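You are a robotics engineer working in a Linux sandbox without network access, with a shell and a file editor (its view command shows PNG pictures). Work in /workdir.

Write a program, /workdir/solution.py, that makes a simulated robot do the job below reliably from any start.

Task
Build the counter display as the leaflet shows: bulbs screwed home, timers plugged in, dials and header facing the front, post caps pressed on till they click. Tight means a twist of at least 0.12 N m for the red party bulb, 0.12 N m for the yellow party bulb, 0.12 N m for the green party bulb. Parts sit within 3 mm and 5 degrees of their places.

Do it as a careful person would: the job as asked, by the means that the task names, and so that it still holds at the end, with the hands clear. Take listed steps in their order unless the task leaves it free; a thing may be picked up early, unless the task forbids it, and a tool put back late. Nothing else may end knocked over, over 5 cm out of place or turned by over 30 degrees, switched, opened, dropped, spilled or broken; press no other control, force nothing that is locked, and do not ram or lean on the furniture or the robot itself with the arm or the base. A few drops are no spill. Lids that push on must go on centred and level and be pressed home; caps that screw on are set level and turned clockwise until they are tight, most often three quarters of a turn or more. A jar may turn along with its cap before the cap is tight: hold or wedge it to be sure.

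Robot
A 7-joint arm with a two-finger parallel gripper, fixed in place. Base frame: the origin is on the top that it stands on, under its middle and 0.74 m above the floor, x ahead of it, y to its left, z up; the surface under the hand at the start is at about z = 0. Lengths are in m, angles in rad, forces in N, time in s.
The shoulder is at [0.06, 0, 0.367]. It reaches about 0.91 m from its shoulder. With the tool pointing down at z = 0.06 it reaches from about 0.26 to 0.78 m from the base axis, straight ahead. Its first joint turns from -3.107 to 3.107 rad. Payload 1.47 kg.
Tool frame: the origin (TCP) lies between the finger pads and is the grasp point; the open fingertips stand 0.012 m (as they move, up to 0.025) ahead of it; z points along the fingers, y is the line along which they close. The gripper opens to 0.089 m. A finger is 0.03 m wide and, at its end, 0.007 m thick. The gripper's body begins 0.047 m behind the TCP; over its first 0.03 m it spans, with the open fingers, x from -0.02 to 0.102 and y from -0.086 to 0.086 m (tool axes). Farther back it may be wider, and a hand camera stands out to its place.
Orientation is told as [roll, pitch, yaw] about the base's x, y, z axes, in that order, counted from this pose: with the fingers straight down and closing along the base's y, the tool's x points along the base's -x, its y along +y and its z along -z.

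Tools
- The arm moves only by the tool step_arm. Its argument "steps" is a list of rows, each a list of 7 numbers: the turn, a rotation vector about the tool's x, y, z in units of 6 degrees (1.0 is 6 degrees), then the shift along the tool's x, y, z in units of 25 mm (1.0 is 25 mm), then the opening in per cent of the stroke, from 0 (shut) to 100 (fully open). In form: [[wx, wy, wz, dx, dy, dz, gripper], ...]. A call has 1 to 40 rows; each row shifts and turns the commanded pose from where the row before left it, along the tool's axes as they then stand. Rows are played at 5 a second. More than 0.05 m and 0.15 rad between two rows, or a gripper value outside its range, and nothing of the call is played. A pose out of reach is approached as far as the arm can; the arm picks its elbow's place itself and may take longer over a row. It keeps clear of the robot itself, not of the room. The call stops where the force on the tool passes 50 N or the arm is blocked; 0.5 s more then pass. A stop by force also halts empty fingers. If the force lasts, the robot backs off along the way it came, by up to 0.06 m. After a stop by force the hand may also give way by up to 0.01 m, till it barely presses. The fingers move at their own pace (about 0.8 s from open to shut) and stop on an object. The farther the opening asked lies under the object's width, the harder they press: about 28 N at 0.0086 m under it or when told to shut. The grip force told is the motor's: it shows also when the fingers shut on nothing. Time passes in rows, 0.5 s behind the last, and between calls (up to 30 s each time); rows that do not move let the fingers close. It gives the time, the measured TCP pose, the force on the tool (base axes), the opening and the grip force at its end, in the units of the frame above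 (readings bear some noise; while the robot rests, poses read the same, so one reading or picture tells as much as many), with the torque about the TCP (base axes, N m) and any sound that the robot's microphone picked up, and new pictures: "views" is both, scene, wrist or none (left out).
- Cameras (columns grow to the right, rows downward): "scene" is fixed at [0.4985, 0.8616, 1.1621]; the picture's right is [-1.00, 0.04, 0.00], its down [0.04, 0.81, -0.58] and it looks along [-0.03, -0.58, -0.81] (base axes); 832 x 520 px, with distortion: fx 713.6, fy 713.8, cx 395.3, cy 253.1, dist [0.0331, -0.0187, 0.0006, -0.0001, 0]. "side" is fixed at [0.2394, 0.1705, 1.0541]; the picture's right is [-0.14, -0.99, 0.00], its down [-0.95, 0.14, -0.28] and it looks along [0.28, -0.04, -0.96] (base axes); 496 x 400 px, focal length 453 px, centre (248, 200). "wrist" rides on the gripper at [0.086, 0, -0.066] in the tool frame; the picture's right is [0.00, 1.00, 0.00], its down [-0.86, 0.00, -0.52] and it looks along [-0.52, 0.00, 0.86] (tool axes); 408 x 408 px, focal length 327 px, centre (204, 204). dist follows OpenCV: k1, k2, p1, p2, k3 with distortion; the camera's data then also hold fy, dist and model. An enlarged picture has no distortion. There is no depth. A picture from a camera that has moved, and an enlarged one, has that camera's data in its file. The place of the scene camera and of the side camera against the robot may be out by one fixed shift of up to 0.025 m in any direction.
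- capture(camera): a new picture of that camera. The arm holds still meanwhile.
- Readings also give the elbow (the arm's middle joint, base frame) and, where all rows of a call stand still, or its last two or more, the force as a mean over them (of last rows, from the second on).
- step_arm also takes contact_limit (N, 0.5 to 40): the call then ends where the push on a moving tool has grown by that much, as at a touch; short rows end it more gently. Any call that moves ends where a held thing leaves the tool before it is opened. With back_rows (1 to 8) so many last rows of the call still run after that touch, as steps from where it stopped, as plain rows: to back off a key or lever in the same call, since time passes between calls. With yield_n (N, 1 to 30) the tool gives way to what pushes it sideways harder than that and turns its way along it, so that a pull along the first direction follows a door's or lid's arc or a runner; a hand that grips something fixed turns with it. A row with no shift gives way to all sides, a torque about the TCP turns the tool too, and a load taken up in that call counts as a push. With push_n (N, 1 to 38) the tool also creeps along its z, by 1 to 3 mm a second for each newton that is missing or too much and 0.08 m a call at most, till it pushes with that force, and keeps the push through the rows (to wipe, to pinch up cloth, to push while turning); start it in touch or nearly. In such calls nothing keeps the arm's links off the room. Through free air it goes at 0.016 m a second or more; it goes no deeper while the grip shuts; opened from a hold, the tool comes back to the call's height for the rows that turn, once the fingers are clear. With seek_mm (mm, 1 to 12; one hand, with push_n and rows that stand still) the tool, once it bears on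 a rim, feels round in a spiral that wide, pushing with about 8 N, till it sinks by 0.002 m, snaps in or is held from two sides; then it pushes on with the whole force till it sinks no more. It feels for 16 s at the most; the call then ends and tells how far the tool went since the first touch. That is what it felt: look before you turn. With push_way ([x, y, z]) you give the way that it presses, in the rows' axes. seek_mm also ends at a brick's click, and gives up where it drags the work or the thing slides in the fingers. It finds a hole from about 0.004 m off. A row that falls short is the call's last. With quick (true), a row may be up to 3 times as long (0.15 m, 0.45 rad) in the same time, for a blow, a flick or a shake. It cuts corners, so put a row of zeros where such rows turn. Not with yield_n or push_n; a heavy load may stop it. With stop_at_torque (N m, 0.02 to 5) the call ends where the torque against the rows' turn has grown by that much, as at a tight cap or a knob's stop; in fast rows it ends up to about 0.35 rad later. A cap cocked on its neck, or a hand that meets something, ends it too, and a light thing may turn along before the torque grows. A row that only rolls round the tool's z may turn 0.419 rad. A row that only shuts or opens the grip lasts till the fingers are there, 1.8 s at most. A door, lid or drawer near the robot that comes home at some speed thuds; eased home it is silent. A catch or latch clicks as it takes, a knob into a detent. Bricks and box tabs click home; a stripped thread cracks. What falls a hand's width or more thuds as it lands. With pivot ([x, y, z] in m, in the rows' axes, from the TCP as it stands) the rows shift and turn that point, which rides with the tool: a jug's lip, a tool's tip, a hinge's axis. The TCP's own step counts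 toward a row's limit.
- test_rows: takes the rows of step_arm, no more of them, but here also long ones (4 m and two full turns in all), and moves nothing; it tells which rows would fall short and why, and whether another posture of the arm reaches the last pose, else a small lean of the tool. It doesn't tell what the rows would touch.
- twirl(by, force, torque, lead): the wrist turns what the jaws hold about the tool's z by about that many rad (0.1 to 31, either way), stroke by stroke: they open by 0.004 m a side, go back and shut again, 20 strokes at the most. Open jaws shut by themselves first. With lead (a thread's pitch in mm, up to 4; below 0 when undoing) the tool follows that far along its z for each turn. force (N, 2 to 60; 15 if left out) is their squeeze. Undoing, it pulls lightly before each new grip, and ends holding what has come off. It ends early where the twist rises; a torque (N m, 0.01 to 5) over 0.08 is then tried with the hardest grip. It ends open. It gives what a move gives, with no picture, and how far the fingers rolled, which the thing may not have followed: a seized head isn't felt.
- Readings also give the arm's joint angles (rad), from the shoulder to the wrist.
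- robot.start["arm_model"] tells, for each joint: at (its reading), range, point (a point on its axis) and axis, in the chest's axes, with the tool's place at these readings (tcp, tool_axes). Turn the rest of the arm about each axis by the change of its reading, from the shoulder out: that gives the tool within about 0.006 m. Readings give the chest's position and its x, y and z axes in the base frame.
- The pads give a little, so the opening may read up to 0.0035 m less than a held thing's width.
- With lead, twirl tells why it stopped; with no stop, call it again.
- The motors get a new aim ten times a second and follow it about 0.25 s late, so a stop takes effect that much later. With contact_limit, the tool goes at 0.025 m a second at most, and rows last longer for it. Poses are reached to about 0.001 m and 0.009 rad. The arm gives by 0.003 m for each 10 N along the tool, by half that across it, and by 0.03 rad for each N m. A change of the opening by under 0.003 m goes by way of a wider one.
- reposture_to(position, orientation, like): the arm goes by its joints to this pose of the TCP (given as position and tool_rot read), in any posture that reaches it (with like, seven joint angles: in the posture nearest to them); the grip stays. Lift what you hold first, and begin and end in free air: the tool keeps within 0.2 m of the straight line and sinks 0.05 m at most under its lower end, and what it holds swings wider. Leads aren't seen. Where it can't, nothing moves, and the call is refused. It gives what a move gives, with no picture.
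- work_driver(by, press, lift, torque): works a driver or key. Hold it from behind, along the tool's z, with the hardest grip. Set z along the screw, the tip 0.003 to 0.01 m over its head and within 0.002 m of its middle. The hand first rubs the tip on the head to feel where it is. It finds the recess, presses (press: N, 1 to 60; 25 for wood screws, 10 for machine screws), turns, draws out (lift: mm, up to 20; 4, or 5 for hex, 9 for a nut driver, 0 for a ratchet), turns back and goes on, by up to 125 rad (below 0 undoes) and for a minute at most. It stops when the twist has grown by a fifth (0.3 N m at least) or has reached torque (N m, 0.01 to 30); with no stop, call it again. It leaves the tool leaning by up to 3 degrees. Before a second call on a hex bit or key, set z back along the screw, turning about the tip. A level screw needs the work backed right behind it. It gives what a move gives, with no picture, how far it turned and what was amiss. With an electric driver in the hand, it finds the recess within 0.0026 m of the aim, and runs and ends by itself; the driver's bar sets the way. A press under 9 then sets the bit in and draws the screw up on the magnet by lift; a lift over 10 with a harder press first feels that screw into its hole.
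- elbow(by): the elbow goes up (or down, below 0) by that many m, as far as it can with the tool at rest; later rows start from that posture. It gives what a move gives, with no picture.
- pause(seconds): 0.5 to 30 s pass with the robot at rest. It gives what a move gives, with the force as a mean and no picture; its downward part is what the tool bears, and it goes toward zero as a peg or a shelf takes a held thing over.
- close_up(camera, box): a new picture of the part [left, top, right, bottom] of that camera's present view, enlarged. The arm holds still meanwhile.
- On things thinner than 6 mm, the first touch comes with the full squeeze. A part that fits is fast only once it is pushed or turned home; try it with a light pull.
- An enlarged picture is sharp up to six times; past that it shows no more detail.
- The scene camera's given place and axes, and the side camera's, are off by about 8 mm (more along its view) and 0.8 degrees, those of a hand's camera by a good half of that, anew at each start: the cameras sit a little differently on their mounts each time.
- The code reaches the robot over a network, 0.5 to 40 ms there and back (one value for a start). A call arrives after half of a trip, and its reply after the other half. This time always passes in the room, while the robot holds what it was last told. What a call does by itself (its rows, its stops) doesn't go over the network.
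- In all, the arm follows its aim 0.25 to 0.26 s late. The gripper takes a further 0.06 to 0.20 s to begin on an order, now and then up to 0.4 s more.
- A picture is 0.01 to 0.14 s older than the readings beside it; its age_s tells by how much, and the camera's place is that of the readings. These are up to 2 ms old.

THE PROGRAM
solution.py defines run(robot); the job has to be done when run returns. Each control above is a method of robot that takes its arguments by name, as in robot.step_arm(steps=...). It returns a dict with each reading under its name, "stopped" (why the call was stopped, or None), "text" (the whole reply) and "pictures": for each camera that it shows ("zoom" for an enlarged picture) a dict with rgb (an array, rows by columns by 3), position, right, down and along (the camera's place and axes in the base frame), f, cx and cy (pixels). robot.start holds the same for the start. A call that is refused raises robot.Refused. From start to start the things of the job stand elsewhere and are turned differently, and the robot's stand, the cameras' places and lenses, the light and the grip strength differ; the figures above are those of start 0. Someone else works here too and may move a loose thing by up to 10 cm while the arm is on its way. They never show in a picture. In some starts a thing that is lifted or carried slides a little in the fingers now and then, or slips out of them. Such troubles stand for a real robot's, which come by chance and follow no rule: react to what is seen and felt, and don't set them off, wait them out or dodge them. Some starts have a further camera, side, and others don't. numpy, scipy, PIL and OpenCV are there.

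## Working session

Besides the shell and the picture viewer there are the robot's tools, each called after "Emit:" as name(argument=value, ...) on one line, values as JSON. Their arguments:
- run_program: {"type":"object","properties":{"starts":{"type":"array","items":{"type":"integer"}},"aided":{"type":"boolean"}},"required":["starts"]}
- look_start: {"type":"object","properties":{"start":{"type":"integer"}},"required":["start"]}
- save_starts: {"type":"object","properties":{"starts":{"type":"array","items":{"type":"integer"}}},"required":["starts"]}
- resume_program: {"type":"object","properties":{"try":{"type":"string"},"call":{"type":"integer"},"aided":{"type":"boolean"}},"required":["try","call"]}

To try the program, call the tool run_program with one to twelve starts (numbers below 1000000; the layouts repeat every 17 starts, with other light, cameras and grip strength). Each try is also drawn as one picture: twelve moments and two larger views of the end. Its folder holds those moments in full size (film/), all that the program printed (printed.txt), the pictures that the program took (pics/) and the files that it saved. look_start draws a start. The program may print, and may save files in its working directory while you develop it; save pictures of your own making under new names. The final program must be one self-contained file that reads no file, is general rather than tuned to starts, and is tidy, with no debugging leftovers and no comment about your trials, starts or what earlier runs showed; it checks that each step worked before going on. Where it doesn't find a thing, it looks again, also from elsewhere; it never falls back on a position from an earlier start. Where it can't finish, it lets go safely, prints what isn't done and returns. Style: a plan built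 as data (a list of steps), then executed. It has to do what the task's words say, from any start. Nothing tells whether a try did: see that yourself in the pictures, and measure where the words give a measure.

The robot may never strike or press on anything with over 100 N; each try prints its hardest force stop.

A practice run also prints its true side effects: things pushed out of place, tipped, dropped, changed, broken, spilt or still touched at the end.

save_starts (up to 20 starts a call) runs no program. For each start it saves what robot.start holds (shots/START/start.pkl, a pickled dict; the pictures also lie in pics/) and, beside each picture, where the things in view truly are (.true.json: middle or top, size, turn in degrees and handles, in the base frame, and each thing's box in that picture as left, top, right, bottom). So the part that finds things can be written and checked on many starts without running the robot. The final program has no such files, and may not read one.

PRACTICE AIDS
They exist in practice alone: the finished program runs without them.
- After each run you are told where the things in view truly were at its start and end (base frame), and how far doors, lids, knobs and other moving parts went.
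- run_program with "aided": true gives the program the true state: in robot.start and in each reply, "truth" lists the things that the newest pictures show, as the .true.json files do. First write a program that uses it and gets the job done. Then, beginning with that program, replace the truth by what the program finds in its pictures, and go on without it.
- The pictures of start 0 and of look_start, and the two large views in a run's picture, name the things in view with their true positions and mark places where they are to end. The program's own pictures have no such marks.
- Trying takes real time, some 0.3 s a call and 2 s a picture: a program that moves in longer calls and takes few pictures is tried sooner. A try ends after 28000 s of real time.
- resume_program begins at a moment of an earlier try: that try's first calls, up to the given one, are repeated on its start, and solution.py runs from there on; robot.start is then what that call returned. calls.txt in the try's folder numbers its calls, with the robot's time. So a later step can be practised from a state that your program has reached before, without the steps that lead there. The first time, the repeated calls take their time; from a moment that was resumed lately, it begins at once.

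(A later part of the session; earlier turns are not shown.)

```bash
cd /workdir; cat dev/src/90_main.py dev/src/50_parts.py dev/src/20_arm.py
```

```text
# ---------------------------------------------------------------- the job

BULBS = {'red': Bulb(RED), 'yellow': Bulb(YELLOW), 'green': Bulb(GREEN)}
TICKETS = {'red': Ticket(RED), 'yellow': Ticket(YELLOW), 'green': Ticket(GREEN)}
TIMER, POST, HEADER, CAP = Timer(), Post(), Header(BLUE), Cap(ORANGE)
SIDES = ('left', 'right')
POST_TOP = PLINTH_TOP + Post.LENGTH

# The places that the kit board has for its parts; they only tell where to look first.
HOMES = ([(BULBS[colour], pose((0.245, y, BOARD_TOP))) for colour, y in zip(BULBS, (0.16, -0.02, 0.07))]
         + [(TIMER, pose((0.36, y, BOARD_TOP + 0.003))) for y in (0.015, 0.145)]
         + [(TICKETS[colour], pose(foot)) for colour, foot in zip(TICKETS, TICKET_RACKS)]
         + [(POST, pose((-0.325, y, BOARD_TOP))) for y in (0.03, 0.13)]
         + [(HEADER, pose((-0.395, 0.09, BOARD_TOP), np.pi / 2 * Z))]
         + [(CAP, pose((x, -0.045, BOARD_TOP))) for x in (-0.31, -0.24)])


def make_plan():
    """The leaflet's steps in their order."""
    return ([Step(f'screw in the {colour} bulb', BULBS[colour], pose(top), 'lower_in', 'screw_home')
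             for colour, top in zip(BULBS, LAMPS)]
            + [Step(f'plug in the {side} timer', TIMER, pose(top), 'lower_in', 'press_home')
               for side, top in zip(SIDES, OUTLETS)]
            + [Step(f'slot in the {colour} ticket', TICKETS[colour], pose(top), 'slide_in', 'press_home')
               for colour, top in zip(TICKETS, SLOTS)]
            + [Step(f'stand up the {side} post', POST, pose(top) @ turn, 'lower_in', 'press_home')
               for side, top, turn in zip(SIDES, SLEEVES, turns(2))]
            + [Step('slide in the header', HEADER, pose((0, SLEEVES[0][1], POST_TOP)), 'slide_in', 'press_home')]
            + [Step(f'press on the {side} cap', CAP, pose((*top[:2], POST_TOP)), 'lower_in', 'press_home')
               for side, top in zip(SIDES, SLEEVES)])


def build(builder):
    """Goes through the plan.  Among parts of one sort, one that gives trouble gets another turn after the others."""
    builder.eyes.survey(HOMES)
    for _, steps in itertools.groupby(builder.plan, lambda step: type(step.kind)):
        troubled = [step for step in list(steps) if not builder.perform(step)]
        if not all(builder.perform(step) for step in troubled):
            return
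    for step in builder.look_over():
        builder.perform(step, 1 if step.state == 'started' else 10)


def run(robot):
    builder = Builder(robot, make_plan())
    for stage in (build, Builder.stand_back):
        try:
            stage(builder)
        except (Trouble, robot.Refused) as trouble:
            print(f'Stopped: {trouble}')
    left = [step.title for step in builder.plan if step.state != 'done']
    print('Not done: ' + '; '.join(left) if left else 'The display is built.')
# ---------------------------------------------------------------- the parts; each has its origin in the middle of its foot

@dataclass(frozen=True)
class Colour:
    """A hue with its tolerance, in degrees, and a mix of channels that sets it off from grey and from wood."""
    hue: float
    leeway: float
    mix: tuple

    def paint(self, rgb):
        hue, saturation, value = np.moveaxis(cv2.cvtColor(rgb, cv2.COLOR_RGB2HSV), -1, 0)
        miss = np.abs((hue - self.hue + 180) % 360 - 180)
        return ramp(miss, self.leeway, self.leeway / 2) * ramp(saturation, 0.3, 0.5) * ramp(value, 12, 25)


RED, ORANGE = Colour(357, 14, (1, -1.4, 0.4)), Colour(18, 11, (1, -1.4, 0.4))
YELLOW, GREEN = Colour(48, 12, (-0.3, 1, -0.7)), Colour(138, 40, (-1.3, 1.5, -0.2))
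BLUE = Colour(205, 16, (-1, 0, 1))


def fringe(sight):
    """How much smaller a patch of colour shows from afar."""
    return 0.0036 * max(norm(sight) - 0.15, 0)


@dataclass
class Grip:
    """The tool's pose in the part's frame, the width between the pads, and the opening to come with.

    tip: the angle by which the closing fingers tip the part over its x axis.
    rolls: how far the part may roll from one pad towards the other.
    corners: the lower corners, left or right, with which the part may go into its seat first; 0 is level.
    """
    tool: np.ndarray
    width: float
    opening: float
    cost: float
    tip: float = 0.0
    rolls: tuple = (0,)
    corners: tuple = (0,)

    def on(self, T):
        return T @ spin(X, self.tip) @ self.tool


def turns(count):
    return [spin(Z, 2 * np.pi * i / count) for i in range(count)]


def nearest(T, choices, other):
    """A pose, with that one of some turns which leaves it least turned against another pose."""
    return min((T @ turn for turn in choices), key=lambda turned: apart(turned, other)[1])


def both_ways(*degrees):
    return np.unique(np.outer((-DEG, DEG), degrees))


def pinches(at, sides, width, opening, leans, depths, cost=0.0, axes=np.eye(4), **details):
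    """Grips with the camera to one of the `sides` and the fingertips one of the `depths` past a point."""
    return [Grip(pose(at) @ axes @ hand_pose((0, 0, 0), side, lean) @ pose((depth - tip_reach(width)) * Z),
                 width, opening, cost + 0.5 * rank, **details)
            for side in sides for lean in leans for rank, depth in enumerate(depths)]


def nips(at, sides, width, slopes, cost, face):
    """Grips on the edges of a thin part, from either face, that a lower corner of the fingertips barely passes.

    `face` has its z square to the part; the slopes are those of the hand over that face, in degrees.
    """
    grips = []
    for flip, side, slope, (rank, depth) in itertools.product((0, np.pi), sides, slopes, enumerate((0.006, 0.0012))):
        lean = (90 - slope) * DEG
        corner = (0.015 * np.sign(-lean), 0, tip_reach(width))
        tool = pose(at) @ face @ spin(Y, flip) @ hand_pose(-depth * Z, side, lean) @ pose(np.negative(corner))
        grips.append(Grip(tool, width, width + 0.008, cost + rank))
    return grips


class Kind:
    """What the parts of one kind share.

    anchor: the middle of its bulk.
    blocks, balls: the part as an obstacle and as a load.
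    alike: the turns that leave it the same; twins: those that leave it looking the same.
    lookalike: the turns that leave only its silhouette the same.
    doubts: the turns that are tried at each look, since one picture tells them apart.
    tumbles: the turns, in degrees, that bring it into its ways of lying, grouped by how far these are from upright.
    steady: the groups of tumbles in which it may be laid down; racks: where it may be stood up on the board.
    blur: how coarsely its place is searched for.
    play: how far it may rise, tilt about its own x and y, and turn, where it stands.
    wobble: how far it may tilt and turn in its seat if it is not home.
    sway: how far it may swing between the pads.
    makeshifts: other turns in which it goes into its seat, with their costs.
    outlook: how far above its seat the hand stops to look.
    probe, touch: how far it goes into its seat at first, and with at most what force; bite: from where on it is in.
    depth, push: how far the hand takes it in, and with what force; sunk: how far it is in when it is home.
    top, press: where and how hard the fingertips press it home.
    """
    alike = twins = lookalike = doubts = turns(1)
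    steady, racks, makeshifts = (), [], []
    blur = 0.008
    wobble, sway = (0.04, 0.04, 0.03), 24 * DEG
    outlook, probe, bite = 0.025, 0.007, 0.004
    touch, push, press = 4, 5, 12
    clicks = False

    def __init__(self, colour=None):
        self.colour = colour
        self.rests = [(stage, self.resting(turn)) for stage, group in enumerate(self.tumbles) for turn in group]

    @property
    def sunk(self):
        return self.depth

    @property
    def fall(self):
        """How far it goes into its seat by its own weight."""
        return 0.002 if self.clicks else self.depth

    def resting(self, turn):
        """Its pose, turned like this, on a level surface and with its anchor over the origin."""
        T = pose(turn=np.multiply(turn, DEG)) @ pose(-self.anchor)
        return raised(T, top_of(moved(DOWN @ T, self.blocks)))

    def bedded(self, T, level, leeway=1):
        """The way of resting on the level that T comes near to, or else T."""
        anchor = apply(T, self.anchor)
        rests = [rest @ turn for _, rest in self.rests for turn in self.alike]
        rest = min(rests, key=lambda rest: tilt_of(T @ inv(rest)))
        height, twist = level + apply(rest, self.anchor)[2], T @ inv(rest)
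        if tilt_of(twist) < 0.14 * leeway and abs(anchor[2] - height) < 0.006 * leeway:
            return pose((*anchor[:2], level), azimuth(twist[:, 0]) * Z) @ rest
        return T

    def nearest(self, T, other):
        """Of the poses in which the part is the same as at T, the one that is least turned against the other pose."""
        return nearest(T, self.alike, other)

    def faces_right(self, view, T):
        return True

    def righted(self, T):
        """The pose to which the closing fingers bring it."""
        return T

    def entering(self, corner, inset, height):
        """Its pose as it comes to its seat, in the frame of the seat's mouth."""
        return pose(height * Z)


class Card(Kind):
    """A flat part that goes into its seat with one lower corner first.  The hand camera sees it edge on.

    HALF: half its length; SLOPE: how it is tilted at first; HOOK: how far its corner then reaches into the groove.
    SLACK: how far past its place it goes before the groove's end is felt.
    """
    CORNERS = (-1, 1)
    tumbles = [[(0, 0, 0)], [(90, 0, 0), (-90, 0, 0)]]

    def righted(self, T):
        """In its holder it may lean by 3 degrees either way, and it jams there if it is tipped any farther."""
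        return pose(T[:3, 3], azimuth(T[:, 0]) * Z) if tilt_of(T) < 0.1 else T

    def entering(self, corner, inset, height, slope=1.0):
        tip = corner * self.HALF * X
        return pose(tip + (-corner * inset, 0, height), corner * slope * self.SLOPE * Y) @ pose(-tip)


class Bulb(Kind):
    anchor, RADIUS, SEAM, SLIGHT = 0.0563 * Z, 0.0222, 0.0426, both_ways(0, 4, 8, 12)
    blocks = [block(anchor, (0, 0, 0), RADIUS), block((0, 0, 0.02), (0, 0, 0.013), 0.007)]
    balls = np.array([(*anchor, RADIUS), (0, 0, 0.007, 0.007), (0, 0, 0.024, 0.01)])
    alike = turns(12)
    tumbles = [[(0, 0, 0)], [(73, 0, 0)]]
    play, wobble = (1e-4, 0.04, 0.04, 1e-6), (0.003, 0.003, 1e-6)
    depth, sunk = 0.0115, 0.0202
    steady = (1,)
    grips = (pinches(anchor, [0], 0.045, 0.060, np.arange(-45, 16, 15) * DEG, (0.020, 0.014, 0.009), rolls=SLIGHT)
             + pinches(anchor, np.arange(12) * 30 * DEG, 0.045, 0.056, both_ways(0, 20), (0.012,), 3,
                       spin(X, -73 * DEG), rolls=SLIGHT))

    def outline(self, eye):
        globe = ball_outline(self.anchor, self.RADIUS - fringe(eye - self.anchor), eye, self.colour.mix, 48)
        seam = near_side(ring(self.SEAM * Z, 0.018, self.colour.mix, 30), eye)
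        ends = near_side(np.vstack([ring(0.0224 * Z, 0.008, BRIGHT, 24), ring(0.0035 * Z, 0.0065, BRIGHT, 24, either=1)]), eye)
        seam[:, 6:9] = ends[:, 6:9] = -Z
        stem = np.vstack([cone_outline((0.004, 0.0069), (0.0195, 0.0069), eye, BRIGHT, 8, either=1),
                          cone_outline((0.023, 0.0083), (0.029, 0.0102), eye, BRIGHT, 4, either=1),
                          cone_outline((0.029, 0.0102), (self.SEAM, 0.018), eye, BRIGHT, 4, either=1), ends])
        aside = norm(np.cross(unit(stem[:, :3] - eye), self.anchor - eye), axis=1)
        return np.vstack([globe[globe[:, 2] > self.SEAM], seam[(seam[:, :3] - self.anchor) @ unit(eye - self.anchor) > 0.006],
                          stem[(aside > self.RADIUS + 0.001) | (eye[2] < self.anchor[2])]])


class Timer(Kind):
    anchor, top, DIAL, FACE = 0.035 * Z, 0.0555 * Z, np.array((0, -0.018, 0.0555)), 0.0512
    HALF = np.array((0.0259, 0.0439, 0.0163))
    blocks = [block(anchor, HALF - 0.005, 0.005), block(DIAL - 0.004 * Z, (0.018, 0.018, 0), 0.004),
              block(0.011 * Z, (0.0095, 0, 0.0085), 0.0025)]
    balls = np.array(grid((-0.009, 0.009), (-0.027, -0.009, 0.009, 0.027), (0.037,), 0.018)
                     + grid((-0.0095, 0.0095), (0,), (0.003, 0.011), 0.003))
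    tumbles = [[(0, 0, 0), (23, 0, 0), (-23, 0, 0)], [(90, 0, 0), (-90, 0, 0)], [(0, 49, 0), (0, -49, 0)],
               [(0, 90, 0), (0, -90, 0), (180, 0, 0)]]
    lookalike = turns(1) + [pose(0.035 * Z, np.pi * axis) @ pose(-0.035 * Z) for axis in (X, Y, Z)]
    doubts = turns(2)
    play = (0.003, 0.2, 0.2, 0.2)
    blur = 0.018
    depth, touch, push, press = 0.019, 10, 20, 38
    clicks, steady = True, (0, 1, 3)
    grips = (sum((pinches((0, y, 0.035), both_ways(90), 0.052, 0.066, np.arange(-180, 180, 15) * DEG, (0.011, 0.005, 0),
                          20 * abs(y)) for y in (0, -0.012, 0.012, -0.024, 0.024)), [])
             + sum((pinches((0, y, 0.035), both_ways(90), 0.056, 0.072, both_ways(0, 15, 35), (0.016, 0.011),
                            12 * abs(roll), spin(Y, roll), rolls=both_ways(0, 12, 24))
                    for roll in both_ways(12, 24, 42, 60, 120, 138, 162)
                    for y in ((0,) if abs(roll) < 0.5 else (-0.026, 0.026))), [])
             + pinches((0, 0.024, 0.035), (0, np.pi), 0.0326, 0.050, both_ways(0, 15, 30, 45, 60, 75, 90), (0.004, -0.002),
                       axes=spin(X, -np.pi / 2))
             + pinches((0, -0.018, 0.0372), (0, np.pi), 0.0368, 0.054, both_ways(0, 20, 40, 60, 80), (0.004, -0.002), 2,
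                       spin(X, np.pi / 2)))

    def outline(self, eye):
        rim = ring(self.DIAL, 0.022, -BRIGHT, 40)
        details = [skyline(rim, eye) if eye[2] > self.DIAL[2] else near_side(rim, eye)]
        if eye[2] > self.DIAL[2]:
            details += [near_side(ring((*self.DIAL[:2], self.FACE), 0.022, -BRIGHT, 40), eye)]
            details += [ring((x, 0.023, self.FACE), 0.0025, -BRIGHT, 8) for x in (-0.0096, 0.0096)]
        details += [placed(pose(at), cone_outline((0.002, 0.0023), (0.018, 0.0023), eye - at, BRIGHT, 5, either=1))
                    for at in (-0.0095 * X, 0.0095 * X)]
        details = np.vstack(details)
        return np.vstack([box_outline(self.anchor, self.HALF, eye, BRIGHT, 0.007, 0.006, either=1),
                          details[~screened(eye, details[:, :3], [block(self.anchor, self.HALF - 0.001)])]])


class Ticket(Card):
    HALF, SLOPE, HOOK, SLACK = 0.025, 14 * DEG, 0.004, 0.0007
    anchor, top = 0.018 * Z, 0.036 * Z
    blocks = [block(anchor, (HALF, 0.0015, 0.018))]
    balls = np.array(grid(np.linspace(-0.022, 0.022, 7), (0,), (0.003, 0.018, 0.033), 0.003))
    twins, lookalike = turns(2), turns(1) + [pose(top, np.pi * Y)]
    steady, makeshifts = (1,), [(twins[1], 8)] + [(spin(X, lean), 3) for lean in both_ways(3)]
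    racks = [pose(foot) @ turn for foot, turn in itertools.product(TICKET_RACKS, twins)]
    blur = 0.014
    play, wobble = (1e-4, 0.04, 1e-4, 0.04), (0.08, 0.08, 0.01)
    outlook, bite, depth = 0.09, 0.003, 0.0092
    grips = (pinches(0.027 * Z, (0, np.pi), 0.003, 0.014, both_ways(0, 12, 24, 32), (0.010, 0.006, 0.003), corners=Card.CORNERS)
             + pinches(0.027 * Z, both_ways(90), 0.050, 0.060, both_ways(0, 9, 14, 17, 25), (0.010, 0.006, 0.003), 2)
             + nips(0.021 * Z, both_ways(90), 0.050, (25, 30, 37, 45, 60, 75, 90), 4, spin(X, np.pi / 2))
             + sum((nips((x, 0, 0.018), (0, np.pi), 0.036, (70, 90, 110), 5 + 60 * abs(x), spin(X, np.pi / 2))
                    for x in (0, -0.015, 0.015, -0.029, 0.029)), [])
             + sum((nips(z * Z, both_ways(90), 0.050, (90,), 7, spin(X, np.pi / 2)) for z in (-0.004, 0.008, 0.04)), []))

    def outline(self, eye):
        shape = box_outline(self.anchor, (0.0247, 0.0015, 0.0178), eye, self.colour.mix, 0.003)
        facing = unit(eye - self.anchor)[1]
        if abs(facing) < 0.25:
            return shape
        field = frame((0, 0, 0), 0.02005, 0.0078, np.negative(self.colour.mix), 8, 0.2)
        return np.vstack([shape[(shape[:, 1] * facing > 0) | (abs(facing) < 0.8)],
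                          placed(pose((0, 0.0015 * np.sign(facing), 0.0174), np.pi / 2 * X), field)])

    def faces_right(self, view, T):
        """Whether the lettering is above the price field.  Only a ticket that lies down can be the wrong way up."""
        bands = [apply(T, np.array(grid((-0.001, 0.001), (0,), (z - 0.001, z, z + 0.001), 0))[:, None, :3]
                       + np.linspace(-0.009, 0.009, 19)[:, None] * X) for z in (0.0305, 0.0045)]
        upper, lower = (np.abs(np.diff(view.colours(view.project(band))[..., 2])).mean() for band in bands)
        return tilt_of(T) < 0.3 or abs(unit(view.pose[:3, 3] - T[:3, 3]) @ T[:3, 1]) < 0.4 or upper > lower


class Post(Kind):
    LENGTH = 0.177
    anchor, top = LENGTH / 2 * Z, LENGTH * Z
    blocks = [block(anchor, (0.008, 0.008, LENGTH / 2))]
    balls = np.array(grid((0,), (0,), np.linspace(0.009, LENGTH - 0.009, 12), 0.01))
    lookalike = [*turns(4), *pose(top, np.pi * Y) @ turns(4)]
    tumbles = [[(0, 0, 0)], [(90, 0, 0), (-90, 0, 0), (0, 90, 0), (0, -90, 0)]]
    steady, makeshifts = (0, 1), [(turn, 8) for turn in lookalike[1:4]]
    blur = 0.025
    play, wobble = (1e-4, 0.006, 0.006, 0.03), (0.003, 0.003, 0.03)
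    probe, bite, depth = 0.018, 0.01, 0.035
    grips = (pinches(top - 0.015 * Z, QUARTERS, 0.016, 0.036, both_ways(0, 12, 24), (0.022,))
             + pinches(top - 0.03 * Z, QUARTERS, 0.016, 0.036, both_ways(35, 45, 60), (0, -0.003, -0.006, -0.009), 1)
             + sum((pinches((0.0885 + z) * Z, QUARTERS, 0.016, 0.028, both_ways(65, 90, 115), (0.005, 0.001), 1 + 30 * abs(z))
                    for z in np.linspace(-0.08, 0.08, 7)), []))

    def outline(self, eye):
        top = self.top
        shape = [box_outline(self.anchor, (0.008, 0.008, self.LENGTH / 2), eye, BRIGHT, 0.006, either=1),
                 line(top - 0.008 * (X + Y), top - 0.008 * (X - Y), -X, BRIGHT, 6, either=1),
                 line(top - 0.004 * Y, top + 0.004 * Y, X, BRIGHT, 6)]
        for side in (-Y, Y):
            shape += [line(top + 0.008 * (side - X), top + 0.008 * (side + X), side, BRIGHT, 6, either=1),
                      line(top + 0.005 * side, top + 0.005 * side + 0.008 * X, -side, BRIGHT, 4, 0.2)]
            if eye[0] > 0.02:
                lip = 0.008 * X + 0.002 * side
                shape.append(line(lip + 0.038 * Z, lip + 0.173 * Z, side, -BRIGHT, 14, 0.01))
        seam = frame(0.035 * Z, 0.008, 0.008, BRIGHT, 4, 0.2)
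        seam = seam[seam[:, 6:9] @ unit(eye - 0.035 * Z) > 0.3]
        shape.append(edges(seam[:, :3], seam[:, 3:6], -Z, BRIGHT, 1))
        return np.vstack(shape)


class Header(Card):
    HALF, HEIGHT, SLOPE, HOOK, SLACK = 0.119, 0.130, 5 * DEG, 0.007, 0.0035
    anchor, top = HEIGHT / 2 * Z, HEIGHT * Z
    blocks = [block(anchor, (HALF, 0.0015, HEIGHT / 2))]
    balls = np.array(grid(np.linspace(-0.114, 0.114, 13), (0,), np.linspace(0.005, 0.125, 6), 0.005))
    lookalike, doubts = turns(2), [spin(X, lean * DEG) @ turn for turn in turns(2) for lean in (0, -3, 3)]
    blur = 0.04
    play, wobble = (1e-4, 0.03, 1e-4, 0.02), (0.003, 0.08, 0.01)
    bite, depth, push = 0.09, 0.142, 8
    grips = sum((pinches((x, 0, 0.122), (0, np.pi), 0.003, 0.040, both_ways(0, 15, 30, 42), (0.0245,),
                         20 * abs(x) + cost, tip=tip, corners=Card.CORNERS)
                 for x in (0, -0.02, 0.02, -0.04, 0.04)
                 for degrees, cost in ((0, 0), (1.3, 0.4), (2.4, 1.1), (3, 4)) for tip in both_ways(degrees)), [])

    def outline(self, eye):
        printed = eye[1] < -0.02
        sides = box_outline(self.anchor, (self.HALF, 0.0015, self.HEIGHT / 2), eye,
                            self.colour.mix if printed else BRIGHT, 0.008, either=not printed)
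        top = [line((-self.HALF, y, self.HEIGHT), (self.HALF, y, self.HEIGHT), np.sign(y) * Y, BRIGHT, 20, 0.02, 1)
               for y in (-0.0015, 0.0015)]
        return np.vstack([sides[sides[:, 2] < self.HEIGHT - 0.001], *top])

    def faces_right(self, view, T):
        """Whether the face in view is blue just where the printed one should be."""
        side = apply(inv(T), view.pose[:3, 3])[1]
        spots = apply(T, self.balls[self.balls[:, 2] > 0.04, :3])
        spots = spots[view.sees(spots)]
        if abs(side) < 0.04 or len(spots) < 10:
            return True
        return (view.look_up(self.colour.paint(view.rgb), spots).mean() > 0.25) == (side < 0)


class Cap(Kind):
    anchor, top = 0.009 * Z, 0.018 * Z
    blocks = [block(anchor, (0.0115, 0.0115, 0.009))]
    balls = np.array(grid((-0.004, 0.004), (-0.004, 0.004), (0.009,), 0.009))
    alike = turns(4)
    lookalike = doubts = turns(1) + [pose(top, np.pi * Y)]
    tumbles = [[(0, 0, 0)], [(90, 0, 0)], [(180, 0, 0)]]
    play, wobble = (1e-4, 1e-4, 1e-4, 0.2), (0.008, 0.008, 0.03)
    sway = 1 * DEG
    depth, touch, push, press = 0.009, 6, 12, 20
    clicks, steady = True, (0, 1, 2)
    grips = sum((pinches(0.009 * Z, [0], 0.023, opening, np.arange(-165, 166, 15) * DEG, (0.005, 0.001, -0.003, -0.007),
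                         cost, tip=tip * DEG)
                 for opening, tip, cost in ((0.040, 0, 0), (0.031, 0, 1), (0.034, -7, 4), (0.034, 7, 4))), [])

    def outline(self, eye):
        if norm(eye - self.anchor) < 0.138:
            skirt = box_outline(0.0045 * Z, (0.0113, 0.0113, 0.0043), eye, self.colour.mix, 0.0025)
            head = box_outline(0.0135 * Z, (0.0109, 0.0109, 0.0045), eye, BRIGHT, 0.0025, 0.0012, either=1)
            shape = np.vstack([skirt[skirt[:, 2] < 0.0085], head[(head[:, 2] > 0.011) | (eye[2] > 0.02)]])
        else:
            half = np.subtract((0.0113, 0.0113, 0.0092), fringe(eye - self.anchor))
            shape = box_outline(self.anchor, half, eye, self.colour.mix, 0.0025, 0.0012)
        if unit(eye - self.anchor)[2] > -0.6 or norm(eye - self.anchor) > 0.26:
            return shape
        inside = np.vstack([frame(z * Z, 0.0083, 0.0083, BRIGHT, 6) for z in (0.003, 0.009)])
        inside[:, 12] = 1
        for z, opening in ((0, 0.0100), (0.003, 0.0084)):
            passing = inside[:, :2] + (eye[:2] - inside[:, :2]) * (inside[:, 2:3] - z) / (inside[:, 2:3] - eye[2])
            inside = inside[np.abs(passing).max(1) < opening]
        return np.vstack([shape, inside])


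@dataclass(eq=False)
class Part:
    """A part, where it was last believed to be in the base frame, and whether it is known to be there."""
    kind: Kind
    pose: np.ndarray
    seen: bool = True
    fitted: bool = False

    @property
    def place(self):
        return apply(self.pose, self.kind.anchor)


# ---------------------------------------------------------------- moving the arm

NO_LOAD = np.zeros((0, 4))


class Arm:
    """Drives the robot and keeps its latest readings."""

    def __init__(self, robot):
        self.robot = robot
        self.chain = Chain(robot.start)
        self.opening = STROKE
        self.load = NO_LOAD
        self.width = 0.0
        self.clicked = False
        self.camera, self.sightings = CAMERA_IN_TOOL, 0
        self.note(robot.start)

    def note(self, reply):
        turn = Rotation.from_euler('xyz', reply['tool_rot']).as_rotvec()
        self.tool = self.reading = pose(reply['position'], turn) @ DOWN
        self.q = np.array(reply['joint angles'])
        self.gap = reply['finger_gap']
        self.force = np.array(reply.get('mean force', reply['force']))
        self.twist = reply['ft_torque'][2]
        self.stopped = reply['stopped']
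        self.clicked |= any(sound in str(reply.get('heard')) for sound in ('snap', 'click'))
        if self.width and (self.gap < 0.55 * self.width or 'left the tool' in str(self.stopped)):
            raise Lost('the part has left the fingers')

    def balls(self):
        return np.vstack([hand_balls(max(self.gap, self.opening)), self.load])

    def rows(self, goals, pace=0.04, turn=0.13):
        """Rows that lead from the present pose through the goals, with at most `pace` and `turn` a row."""
        rows, here = [], self.tool
        for goal in goals:
            distance, angle = apart(here, goal)
            count, start = max(1, int(np.ceil(max(distance / pace, angle / turn)))), here
            for i in range(count):
                there = between(start, goal, (i + 1) / count)
                step, here = inv(here) @ there, there
                rows.append([*(turn_of(step) / (6 * DEG)).tolist(), *(step[:3, 3] / 0.025).tolist(), self.per_cent()])
        return rows

    def per_cent(self):
        return float(np.clip(100 * self.opening / STROKE, 0, 100))

    def still(self, count=1):
        return [[0, 0, 0, 0, 0, 0, self.per_cent()]] * count

    def roll(self, angle, pace):
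        """Rows that turn the hand about its own axis."""
        count = int(np.ceil(abs(angle) / pace))
        return [[0, 0, angle / count / (6 * DEG), 0, 0, 0, self.per_cent()]] * count

    def play(self, rows, **options):
        """Plays rows; True if they ran to their end."""
        for first in range(0, len(rows), 40):
            self.note(self.robot.step_arm(steps=rows[first:first + 40], **options))
            if self.stopped:
                return False
        return True

    def move(self, *goals, pace=0.04, turn=0.13, **options):
        return self.play(self.rows(goals, pace, turn), **options)

    def glide(self, *goals, pace=0.03):
        """A move through free air."""
        start = self.tool
        if not self.move(*goals, pace=pace):
            self.recoil(start)

    def recoil(self, start):
        """Gives up a move that was stopped, and goes a little way back towards its start."""
        reason = self.stopped
        self.move(between(self.tool, start, 0.03 / max(apart(self.tool, start)[0], 0.03)), pace=0.01, contact_limit=15)
        raise Trouble(f'the arm was stopped on its way: {reason}')

    def can_reach(self, goal):
        text = self.robot.test_rows(steps=self.rows([goal], 4, 4))['text']
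        return 'every row is in reach' in text or 'another posture of the arm reaches' in text

    def set_opening(self, opening):
        self.opening, self.width = opening, 0.0
        self.play(self.still())

    def picture(self, box=None):
        """A picture of the hand camera.

        The camera's place on the hand is averaged over all pictures; with it, each gives the tool's pose more exactly
        than the readings do.
        """
        if box is not None:
            return self.robot.close_up(camera='wrist', box=box)['pictures']['zoom']
        picture = self.robot.capture(camera='wrist')['pictures']['wrist']
        self.sightings += 1
        self.camera = between(self.camera, inv(self.reading) @ camera_pose(picture), 1 / self.sightings)
        self.tool = camera_pose(picture) @ inv(self.camera)
        return picture

    def reposture(self, q):
        """Goes to a posture by the joints; False if the robot refuses to."""
        start, goal = self.tool, self.chain.forward(q[None])[0][0]
        orientation = Rotation.from_matrix((goal @ DOWN)[:3, :3]).as_euler('xyz')
        try:
            self.note(self.robot.reposture_to(position=goal[:3, 3].tolist(), orientation=orientation.tolist(),
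                                              like=q.tolist()))
        except self.robot.Refused:
            return False
        if self.stopped:
            self.recoil(start)
        return True


def camera_pose(picture):
    axes = np.array([picture['right'], picture['down'], picture['along']]).T
    return pose(picture['position'], Rotation.from_matrix(axes).as_rotvec())
```

```bash
cd /workdir; cat dev/src/70_eyes.py
```

```text
# ---------------------------------------------------------------- looking with the hand camera

def is_sound(result, support=0.5):
    return result.support > support and result.count >= 20


def settle(views, kind, guess, slide):
    """The pose of a part that lies near the guess and in the same way, and the fit."""
    pivot, play, along = guess @ pose(kind.anchor), kind.play, 0.01
    if tilt_of(guess) > 0.3:
        pivot, play = pose(pivot[:3, 3]), (1e-4, 1e-4, 1e-4, 0.2)
    elif isinstance(kind, Card) and abs(unit(apply(inv(pivot), views[0].pose[:3, 3]))[1]) < 0.25:
        along = 0.0002
    return fit_pose(views, kind.outline, guess, (along, 0.01, play[0]), play[1:],
                    (0.003, 0.002, 0.0012, 0.0007, 0.0005), slide, pivot)


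def recognise(views, kind, guesses, refine, trust=1.15):
    """Refines the guesses, trusting the later ones less; gives the best pose and its fit, or None."""
    best, least = None, 0
    for found, result in map(refine, guesses):
        if is_sound(result) and result.merit > least and all(kind.faces_right(view, found) for view in views):
            best, least = (found, result), trust * result.merit
    return best


def likeness(view, kind, T, reach):
    """A quick measure of how well the part shows within reach of T."""
    seen = inv(view.pose) @ T
    shape = kind.outline(inv(seen)[:3, 3])[::2]
    shape = shape[view.sees(apply(T, shape[:, :3]))]
    if len(shape) < 10:
        return -1
    scale = view.focal[0] / apply(seen, kind.anchor)[2]
    return best_shift(view, shape, *edge_pixels(view, shape, seen), reach * scale, 8)[1] * len(shape) ** 0.3


def peaks(view, kind, marks):
    """The middles of the patches in which the marks of a part crowd, the densest first."""
    scale = view.focal[0] / norm(view.on_level(view.centre, 0.04) - view.pose[:3, 3])
    marks = cv2.GaussianBlur(marks, (0, 0), kind.blur * scale)
    span = scale * norm(np.ptp(kind.balls[:, :3], axis=0))
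    pixels = np.stack(np.meshgrid(*map(np.arange, view.size)), -1)
    for _ in range(12):
        top = np.unravel_index(marks.argmax(), marks.shape)
        if marks[top] < 0.04:
            return
        near = norm(pixels - pixels[top], axis=2) < max(0.8 * span, 2 * kind.blur * scale)
        labels = cv2.connectedComponents((near & (marks > 0.4 * marks[top])).astype(np.uint8))[1]
        patch = labels == labels[top]
        yield pixels[patch].mean(0)
        marks[cv2.GaussianBlur(patch.astype(np.float32), (0, 0), kind.blur * scale) > 0.05] = 0


class Sieve:
    """Finds the poses of a part that some views suggest, by rating a great many at once."""
    WAYS, SIGHTS, CHANCE = 16, unit(np.random.default_rng(0).normal(size=(300, 3))), np.random.default_rng(1)

    def __init__(self, kind, views, weights):
        self.kind, self.views = kind, views
        shapes = [kind.outline(kind.anchor + 0.25 * sight) for sight in self.SIGHTS]
        self.sizes = np.array([len(shape) for shape in shapes]) ** 0.3
        shapes = np.array([shape[np.linspace(0, len(shape) - 1, 40).astype(int)] for shape in shapes], np.float32)
        self.points = shapes[..., :3] - kind.anchor.astype(np.float32)
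        planes = np.cross(self.points - 0.25 * self.SIGHTS[:, None], shapes[..., 3:6])
        self.tangents = shapes[..., 3:6] * np.sign((planes * shapes[..., 6:9]).sum(-1, keepdims=True), dtype=np.float32)
        mixes, sorts = np.unique(shapes[..., 9:].reshape(-1, 4), axis=0, return_inverse=True)
        self.layers = self.WAYS * sorts.reshape(shapes.shape[:2])
        self.traces = [np.dstack([self.trace(view, mix[:3], mix[3]) for mix in mixes]) * weight[..., None]
                       for view, weight in zip(views, weights)]

    def trace(self, view, mix, either):
        """For each pixel and each outward direction: how clearly an edge of that sort shows."""
        rgb = cv2.GaussianBlur(view.rgb, (0, 0), 1.0)
        down, right = np.gradient(rgb @ mix) / (12 + rgb.mean(-1))
        angles = np.linspace(0, 2 * np.pi, self.WAYS, endpoint=False, dtype=np.float32)
        fall = -right[..., None] * np.cos(angles) - down[..., None] * np.sin(angles)
        aslant = np.abs(np.roll(fall, self.WAYS // 4, axis=2))
        return np.sqrt(ramp((np.abs(fall) if either else fall) - 1.5 * aslant, 0.004, 0.06))

    @staticmethod
    def spread(trace, reach):
        """Lets each edge count within a reach, in pixels, but only as far as it stands out from its surroundings."""
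        size = int(2 * reach) | 1
        near = cv2.blur(cv2.dilate(trace, np.ones((size, size))), (size, size))
        return near - cv2.blur(near, (6 * size, 6 * size))

    def rate(self, maps, rotations, places):
        """How well the part shows in each of these rotations, with its anchor at these places."""
        scores = 0
        for view, layers in zip(self.views, maps):
            sights = (np.einsum('ni,nij->nj', view.pose[:3, 3] - places, rotations) @ self.SIGHTS.T).argmax(1)
            turned = (rotations.transpose(0, 2, 1) @ view.pose[:3, :3]).astype(np.float32)
            points = self.points[sights] @ turned + apply(inv(view.pose), places)[:, None].astype(np.float32)
            (x, y, z), (u, v, w) = np.moveaxis(points, 2, 0), np.moveaxis(self.tangents[sights] @ turned, 2, 0)
            ways = np.rint(np.arctan2(z * u - x * w, y * w - z * v) * (self.WAYS / 2 / np.pi)).astype(int) % self.WAYS
            column, row = (np.clip(across / z * float(focal) + float(middle) + 0.5, 0, size - 1).astype(int)
                           for across, focal, middle, size in zip((x, y), view.focal, view.centre, view.size))
            scores = scores + layers[row, column, self.layers[sights] + ways].mean(1) * self.sizes[sights]
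        return scores

    def scatter(self, centre, level, count):
        """Random poses round a point: a quarter rest on the level, the others are turned any way and may be above it."""
        kind, chance = self.kind, self.CHANCE
        rests = np.array([rest[:3, :3] for _, rest in kind.rests])[chance.integers(len(kind.rests), size=count)]
        rests = Rotation.from_rotvec(chance.uniform(0, 2 * np.pi, (count, 1)) * Z).as_matrix() @ rests
        leaning = np.arange(count) % 4 > 0
        rotations = np.where(leaning[:, None, None], Rotation.random(count, chance).as_matrix(), rests)
        heights = np.max([np.abs(rotations[:, 2]) @ half + rounding - rotations[:, 2] @ (B[:3, 3] - kind.anchor)
                          for B, half, rounding in kind.blocks], axis=0)
        return rotations, np.c_[centre[:2] + 1.3 * kind.blur * chance.normal(size=(count, 2)),
                                level + heights + leaning * chance.uniform(0, 0.04, count)]

    def guesses(self, centre, level):
        """The likeliest poses round a point; ever fewer of them climb on ever sharper maps."""
        kind, chance = self.kind, self.CHANCE
        rotations, places = self.scatter(centre, level, 150000)
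        lever = np.ptp(kind.balls[:, :3], axis=0).max() / 2 + 0.01
        for tolerance, count, rounds in ((0.004, 1500, 60), (0.002, 250, 120), (0.001, 60, 160)):
            maps = [self.spread(trace, tolerance * view.focal[0] / norm(centre - view.pose[:3, 3]))
                    for view, trace in zip(self.views, self.traces)]
            scores = np.concatenate([self.rate(maps, rotations[i:i + 2000], places[i:i + 2000])
                                     for i in range(0, len(places), 2000)])
            best = np.argsort(-scores)[:count]
            rotations, places, scores = rotations[best], places[best], scores[best]
            for _ in range(rounds):
                turn, shift = chance.normal(size=(2, count, 3)) * tolerance * chance.uniform(0.2, 2, (count, 1))
                turned, shifted = Rotation.from_rotvec(turn / lever).as_matrix() @ rotations, places + shift
                rating = self.rate(maps, turned, shifted)
                better = rating > scores
                rotations[better], places[better], scores[better] = turned[better], shifted[better], rating[better]
        found = []
        for i in np.argsort(-scores):
            T = pose(places[i], Rotation.from_matrix(rotations[i]).as_rotvec()) @ pose(-kind.anchor)
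            if not any(is_near(kind.nearest(T, other), other, 0.005, 12 * DEG) for other in found):
                found.append(T)
        return found[:5]


def make_out(views, kind, guesses):
    """The pose near one of the guesses that the views bear out best, and the fit; or None."""
    def refine(guess):
        return fit_pose(views, kind.outline, guess, 0.01, 0.2, (0.003, 0.002, 0.0012, 0.0007, 0.0005),
                        pivot=guess @ pose(kind.anchor))

    best, _ = max(map(refine, guesses), key=lambda pair: pair[1].merit)
    return recognise(views, kind, best @ np.array(kind.lookalike), refine, 1.0)


class Eyes:
    """Finds the kit and its parts, and sees how a part lies in the hand."""

    def __init__(self, cell):
        self.cell, self.arm = cell, cell.arm
        self.mount, self.balance = np.eye(4), 1.0
        self.blemishes = []

    def view(self, box=None):
        view = View(self.arm.picture(box), self.mount, self.balance)
        view.fingers = moved(self.arm.tool, finger_blocks(self.arm.gap))
        if self.cell.held:
            self.cell.held.pose = self.arm.tool @ self.cell.hold
        return view

    def focus(self, view, part=None):
        """Sets what may hide a part, or else the plinth, in this view."""
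        cell = self.cell
        view.screens = view.fingers + cell.part_blocks(part)
        if part:
            view.screens += moved(cell.kit, PLINTH) + moved(cell.board, BOARD[1:])
        return view

    def viewpoints(self, point, distance, sides, slant, part, margin):
        """The few best poses of the tool for a view of a point."""
        cell = self.cell
        aim = apply(CAMERA_IN_TOOL, distance * unit(np.array((0, -0.08, 1))))
        ways = np.array(list(itertools.product(np.arange(12) * 30 * DEG, np.array((-20, -5, 10, 25)) * DEG)))
        poses = np.array([hand_pose(point, *way) @ pose(-aim) for way in ways])
        costs = cell.rate(poses[:, None], self.arm.balls(), cell.blocks(), margin)
        costs += 2 * np.abs(27 * DEG - ways[:, 1] - slant)
        if sides is not None:
            costs += 1.5 * np.abs(wrap(ways[:, :1] - sides)).min(1)
        if part:
            spots = apply(part.pose, part.kind.balls[:, :3])
            costs += [3 * screened(eye, spots, cell.blocks(part)).mean() for eye in (poses @ CAMERA_IN_TOOL)[:, :3, 3]]
        return [poses[i] for i in np.argsort(costs)[:4] if np.isfinite(costs[i])]

    def look_at(self, point, distance, sides=None, slant=20 * DEG, part=None, margin=0.015):
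        """A view of a point: if it can be had, from that distance, one of those azimuths and that far off the vertical."""
        for farther in (0, 0.06, 0.13, 0.22):
            for goal in self.viewpoints(point, distance + farther, sides, slant, part, margin):
                try:
                    self.cell.travel(goal)
                    return self.view()
                except Lost:
                    raise
                except Trouble:
                    continue
        raise Trouble('there is no place to look from')

    def glance(self):
        """The kit's rough pose from the fixed cameras; the arm makes way for them if it has to."""
        arm = self.arm
        cameras = [name for name in ('scene', 'side') if name in arm.robot.start['pictures']]
        for swing in (0, 0.9, -0.9, 0.01):
            if swing:
                self.cell.travel(hand_pose((0.06 + 0.33 * np.cos(swing), 0.33 * np.sin(swing), 0.42), swing))
            for name in cameras + ['wrist']:
                kit = find_plinth(View(arm.robot.capture(camera=name)['pictures'][name]))
                if kit is not None:
                    yield kit

    def survey(self, homes):
        """Finds the kit, measures the hand camera's mount on the plinth, and looks where the parts are."""
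        cell = self.cell
        for kit in self.glance():
            self.lay_out(kit, homes)
            first = self.look_at(apply(kit, 0.05 * Z), 0.38, slant=10 * DEG, margin=0.06)
            kit = find_plinth(first)
            if kit is not None:
                break
        else:
            raise Trouble('the plinth is not to be seen')
        self.lay_out(kit, homes)
        self.balance = white_balance(first, kit)
        views, heading = [first], azimuth(kit[:, 0])
        for at, distance, side, slant in (((0.27, 0.07, 0.05), 0.34, 180, 15), ((0.13, 0, 0.06), 0.17, 90, 30),
                                          ((0, -0.01, 0.06), 0.19, 200, 30), ((-0.13, 0, 0.06), 0.17, 0, 30),
                                          ((-0.27, 0.07, 0.08), 0.36, 0, 20)):
            views.append(self.look_at(apply(cell.kit, at), distance, heading + side * DEG, slant * DEG, margin=0.03))
            self.align(views)
        if self.align(views).support < 0.5:
            raise Trouble('the pictures of the plinth do not agree')
        self.lay_out(cell.kit, homes)
        overviews = [views[1] if apply(inv(cell.kit), part.place)[0] > 0 else views[-1] for part in cell.parts]
        for part, view in zip(cell.parts, overviews):
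            self.track(part, view)
        for part, view in zip(cell.parts, overviews):
            if not part.seen:
                self.search(part, view)
        if all(part.seen for part in cell.parts):
            self.blemishes = [(view, cv2.dilate(self.marks(view), np.ones((5, 5)))) for view in views[:2] + views[-1:]]

    def lay_out(self, kit, homes):
        self.cell.kit = self.cell.board = kit
        self.cell.parts = [Part(kind, kit @ home) for kind, home in homes]

    def align(self, views):
        """Refines the kit's pose and the camera's mount on all views so far."""
        for view in views:
            self.focus(view)
        self.cell.kit, self.mount, result = calibrate(
            views, self.cell.kit, self.mount, (0.01, 0.01, 1e-5, 1e-5, 1e-5, 0.03), (0.005,) * 3 + (0.012,) * 3, 0.012)
        for view in views:
            view.pose = view.given @ self.mount
        return result

    def check_plinth(self, view):
        """Follows the plinth if it has shifted a little; False if it is not where it was."""
        kit, result = fit_pose([self.focus(view)], plinth_outline, self.cell.kit, (0.002, 0.002, 1e-6),
                               (1e-6, 1e-6, 0.003), (0.003, 0.0015, 0.0008, 0.0005))
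        if result.support > 0.5 and result.count > 40:
            self.cell.move_kit(kit)
        return result.support > 0.5 or result.tried < 40

    def refind_plinth(self):
        cell = self.cell
        for side in np.arange(3) * 120 * DEG:
            view = self.focus(self.look_at(apply(cell.kit, 0.05 * Z), 0.34, side, 10 * DEG, margin=0.04))
            fits = [fit_pose([view], plinth_outline, guess, (0.01, 0.01, 1e-6), (1e-6, 1e-6, 0.05),
                             (0.005, 0.003, 0.002, 0.001, 0.0006), 0.02) for guess in [cell.kit] + plinth_guesses(view)]
            kit, result = max(fits, key=lambda pair: pair[1].merit)
            if result.support > 0.55 and result.count > 40:
                return cell.move_kit(kit)
        raise Trouble('the plinth is not to be seen')

    def track(self, part, view):
        """Whether a view shows the part about where it was; its pose is then brought up to date."""
        kind, views = part.kind, [self.focus(view, part)]
        guesses = kind.bedded(part.pose, self.cell.level(part.place)) @ np.array(kind.doubts)
        found = recognise(views, kind, guesses, lambda guess: settle(views, kind, guess, 0.008))
        part.seen = (bool(found) and is_sound(found[1], 0.65 if tilt_of(found[0]) < 0.3 else 0.55)
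                     and self.is_possible(part, found[0]))
        if part.seen:
            part.pose = found[0]
        return part.seen

    def unclaimed(self, view, part=None):
        """A picture of how likely a stray part is to show at each pixel, given the known things."""
        cell, eye = self.cell, view.pose[:3, 3]
        pixels = np.stack(np.meshgrid(np.arange(1, view.size[0], 3), np.arange(1, view.size[1], 3)), -1)
        points = view.on_level(pixels, -0.003).reshape(-1, 3)

        def shadow(blocks, operation=cv2.MORPH_DILATE):
            mask = screened(eye, points, blocks).reshape(pixels.shape[:2])
            return cv2.morphologyEx(mask.astype(np.uint8), operation, np.ones((4, 4)))

        known = shadow(view.fingers + STAND + moved(cell.board, BACKDROP[:2]) + cell.part_blocks(part))
        if not (part and part.kind.colour):
            known |= shadow(moved(cell.kit, FITTINGS + ROSES) + moved(cell.board, BOARD[1:] + LABEL))
            for B, half, _ in moved(cell.kit, PLINTH[-1:]) + moved(cell.board, BOARD[:1]):
                known |= shadow([(B, half, 0)], cv2.MORPH_GRADIENT)
                known |= shadow([(raised(B, half[2]), half * (1, 1, 0.01), 0)], cv2.MORPH_GRADIENT)
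            for earlier, blemishes in self.blemishes:
                known |= earlier.look_up(blemishes, view.on_level(pixels, BOARD_TOP)) > 0.3
        return cv2.resize((1 - known) * (0.3 + 0.7 * shadow(moved(cell.board, BOARD[:1]))), tuple(view.size))

    def marks(self, view, part=None):
        """A picture of what hints at a stray part: its colour, or else the edges of something grey."""
        if part and part.kind.colour:
            return part.kind.colour.paint(view.rgb) * self.unclaimed(view, part)
        light = np.log(view.rgb.mean(-1) + 15)
        sharp, soft = (np.hypot(*np.gradient(cv2.GaussianBlur(light, (0, 0), size))) for size in (1.0, 4.0))
        grey = cv2.dilate(ramp(view.rgb.min(-1) / (view.rgb.max(-1) + 10), 0.6, 0.7), np.ones((5, 5)))
        return ramp(sharp - soft, 0.005, 0.015) * grey * self.unclaimed(view, part)

    def study(self, part, centre):
        """Looks from several sides at what lies near a point; True if that is the part, whose pose is then known.

        A cap that lies on its side gets a further look, at one end, to tell its mouth from its top.
        """
        kind, views, pixels = part.kind, [], []
        for side in (0, 120 * DEG, 240 * DEG):
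            aim = np.r_[centre[:2], max(centre[2], kind.anchor[2])]
            view = self.focus(self.look_at(aim, 0.19 + kind.anchor[2], side, 30 * DEG), part)
            pixel = next((pixel for pixel in peaks(view, kind, self.marks(view, part))
                          if norm(view.on_level(pixel, centre[2]) - centre) < 0.04 + kind.anchor[2]), None)
            if pixel is not None:
                views, pixels = views + [view], pixels + [pixel]
                centre = meeting(views, pixels, centre)
            if not views:
                return False
            if len(views) > 1 and self.identify(part, views, centre):
                if isinstance(kind, Cap) and abs(part.pose[2, 2]) < 0.6:
                    ends = azimuth(part.pose[:, 2]) + np.array((0, np.pi))
                    views.append(self.focus(self.look_at(part.place, 0.16, ends, 50 * DEG, part), part))
                    self.identify(part, views, part.place)
                return True
        return False

    def identify(self, part, views, centre):
        """Whether some views show the part near a point.

        It is only taken to lean if that fits clearly better and there is something to lean on.
        """
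        kind = part.kind
        sieve = Sieve(kind, views, [np.float32(0.4 + 0.6 * (self.unclaimed(view, part) > 0.15)) for view in views])
        found = make_out(views, kind, sieve.guesses(centre, self.cell.level(centre)))
        if found:
            level = self.cell.level(apply(found[0], kind.anchor))
            resting = settle(views, kind, kind.bedded(found[0], level, 4), 0.002)
            propped = room(found[0][None], kind.balls, self.cell.props(part, level))[0] < 0.008
            T, result = resting if resting[1].merit > (0.85 if propped else 0.6) * found[1].merit else found
            if is_sound(result, 0.78 if len(views) < 3 else 0.62) and self.is_possible(part, T):
                part.pose, part.seen = kind.bedded(nearest(T, kind.twins, part.pose), level), True
        return part.seen

    def is_possible(self, part, T):
        """Whether a part can be at this pose: near the board, not sunk into anything, and not in another's place."""
        cell, place, balls = self.cell, apply(T, part.kind.anchor), part.kind.balls
        solids = [TABLE] + moved(cell.kit, PLINTH[-1:]) + moved(cell.board, BOARD[:1])
        return (cell.is_near_board(place) and room(T[None], balls, solids)[0] > -0.007
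                and all(norm(place - other.place) > 0.012 for other in cell.parts if other.seen and other is not part))

    def spot(self, part, view, tried):
        """Studies the places in a view that hint at a part, but for those already tried; True if it is found."""
        for pixel in itertools.islice(peaks(view, part.kind, self.marks(view, part)), 3):
            point = view.on_level(pixel, 0.035)
            if self.cell.is_near_board(point) and all(norm(point - other) > 0.03 for other in tried):
                tried.append(point)
                if self.study(part, point):
                    return True
        return False

    def search(self, part, view=None):
        """Looks for a part: in the given view, from round where it was, and then all over the board."""
        cell, tried, part.seen = self.cell, [], False
        near = np.r_[part.place[:2], 0.04]
        stations = sorted((apply(cell.board, (x, y, 0.04)) for y in (0.1, -0.15) for x in (-0.35, 0, 0.35)),
                          key=lambda point: norm(point - near))
        for i, point in enumerate([None] * bool(view) + [near] * 2 + stations):
            with contextlib.suppress(Trouble):
                if point is not None:
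                    cell.open_to(STROKE)
                    view = self.look_at(point, 0.28 + part.kind.anchor[2] if point is near else 0.38, 2.2 * i, 15 * DEG)
                if self.track(part, view) or self.spot(part, view, tried):
                    return

    def retrace(self, part, haunts):
        """Looks whether a part that left the fingers right over one of its haunts has dropped into it."""
        fallen = raised(part.pose, self.cell.level(part.place) - part.pose[2, 3])
        for T in haunts:
            if norm((T - fallen)[:2, 3]) < 0.02:
                part.pose = T
                self.cell.open_to(STROKE)
                if self.track(part, self.look_at(part.place, 0.2 + part.kind.anchor[2], slant=40 * DEG, part=part)):
                    return
        part.pose = fallen

    def face(self, part):
        """Looks at the face of a standing card, since its edge does not show where it is along its length."""
        if part.seen and tilt_of(part.pose) < 0.3:
            sides = azimuth(part.pose[:, 1]) + np.array((0, np.pi))
            view = self.look_at(part.place, 0.16 + 2.5 * part.kind.anchor[2], sides, 40 * DEG, part)
            if not self.track(part, view):
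                self.search(part, view)

    def review(self, point):
        """Looks whether the loose parts round a point are still where they were."""
        self.cell.open_to(STROKE)
        view = self.look_at(point, 0.3)
        near = [part for part in self.cell.parts if not part.fitted and norm(part.place - point) < 0.13]
        for part in [part for part in near if not self.track(part, view)]:
            self.search(part, view)

    def check_hold(self, view, rolls):
        """Measures how the part lies between the pads, where it can slide down and turn."""
        cell, part, tool = self.cell, self.cell.held, self.arm.tool
        kind, seen, view = part.kind, inv(self.arm.camera @ self.mount), self.focus(view, part)
        plumb = pose(0.012 * Z, np.arctan2(-tool[2, 0], -tool[2, 2]) * Y)
        free = (0.002 * kind.sway, 0.0002, 0.003, 0.001 + 0.2 * max(rolls), kind.sway / 8, 0.001)

        def shifted(hold, values):
            return plumb @ nudge(values) @ inv(plumb) @ hold

        def measure(views, hold, reaches, slide=0.0):
            result = fit([(self.focus(each, part), kind.outline, lambda values: seen @ shifted(hold, values))
                          for each in views], free, reaches, slide)
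            return shifted(hold, result.values), result

        def rating(pair):
            change = inv(plumb) @ pair[0] @ inv(cell.hold) @ plumb
            across, _, down = change[:3, 3]
            doubt = 25 * (abs(across) + max(-down, 0)) + 4 * abs(down) + 0.5 * norm(turn_of(change))
            return pair[1].merit * pair[1].support * (1 - doubt)

        trials = [shifted(cell.hold, (0, 0, slide, roll, swing, 0)) for roll in rolls
                  for slide in (0, 0.006, 0.012, 0.018) for swing in np.linspace(-kind.sway, kind.sway, 17)]
        trials.sort(key=lambda trial: -likeness(view, kind, tool @ trial, 0.004))
        fits = ([measure([view], cell.hold, (0.0012, 0.0012, 0.0007))]
                + [measure([view], trial, (0.002, 0.0012, 0.0007), 0.004) for trial in trials[:8]])
        hold, result = max(fits, key=rating)
        if is_sound(result):
            points = apply(tool @ hold, kind.outline(inv(seen @ hold)[:3, 3])[:, :3])
            points = points[view.sees(points)]
            rows = view.project(points)[:, 1]
            views = [view, self.view(view.box_around(points[rows < rows.min() + 60], 25))]
            closer, result = max((measure(views, hold, (0.001, 0.0006, 0.0004)) for hold, _ in fits), key=rating)
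            cell.carry(part, closer if is_sound(result, 0.4) else hold)

    def shows_home(self, part, goal, views):
        """Whether the views show a part at its goal, to within 3 mm and 5 degrees."""
        kind, views = part.kind, [self.focus(view, part) for view in views]
        goal = nearest(goal, kind.alike + kind.twins, part.pose)
        believed = nearest(goal, kind.lookalike, part.pose)
        found = recognise(views, kind, [believed], lambda guess: fit_pose(
            views, kind.outline, guess, (0.0001, 0.0001, 0.006), kind.wobble, (0.004, 0.003, 0.002, 0.0012, 0.0007, 0.0005)))
        part.seen = bool(found)
        if part.seen:
            part.pose = found[0]
        return part.seen and misplacement(kind, part.pose, goal) < 1

    def inspect(self, part, goal):
        """Looks, from several sides if need be, whether a part is at its goal."""
        kind, views = part.kind, []
        front = azimuth(self.cell.kit[:, 1]) + np.array((0, np.pi))
        for turn in (0.8, -0.8, 0) if isinstance(kind, Ticket) else (0, 0.7, -0.7):
            sides = front + turn if turn or isinstance(kind, Card) else None
            distance = 0.13 + 2 * kind.anchor[2] * (1 + 0.7 * bool(views))
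            part.seen = True
            views.append(self.look_at(apply(goal, kind.anchor), distance, sides, 45 * DEG, part))
            if self.shows_home(part, goal, views):
                return True
        return False


def misplacement(kind, T, goal):
    """How far a part is from its place, as a share of what is allowed.  It cannot lie deeper than its seat."""
    x, y, z = apply(T, kind.anchor) - apply(goal, kind.anchor)
    return max(norm((x, y, max(z, 0))) / 0.003, apart(T, goal)[1] / (5 * DEG))
```

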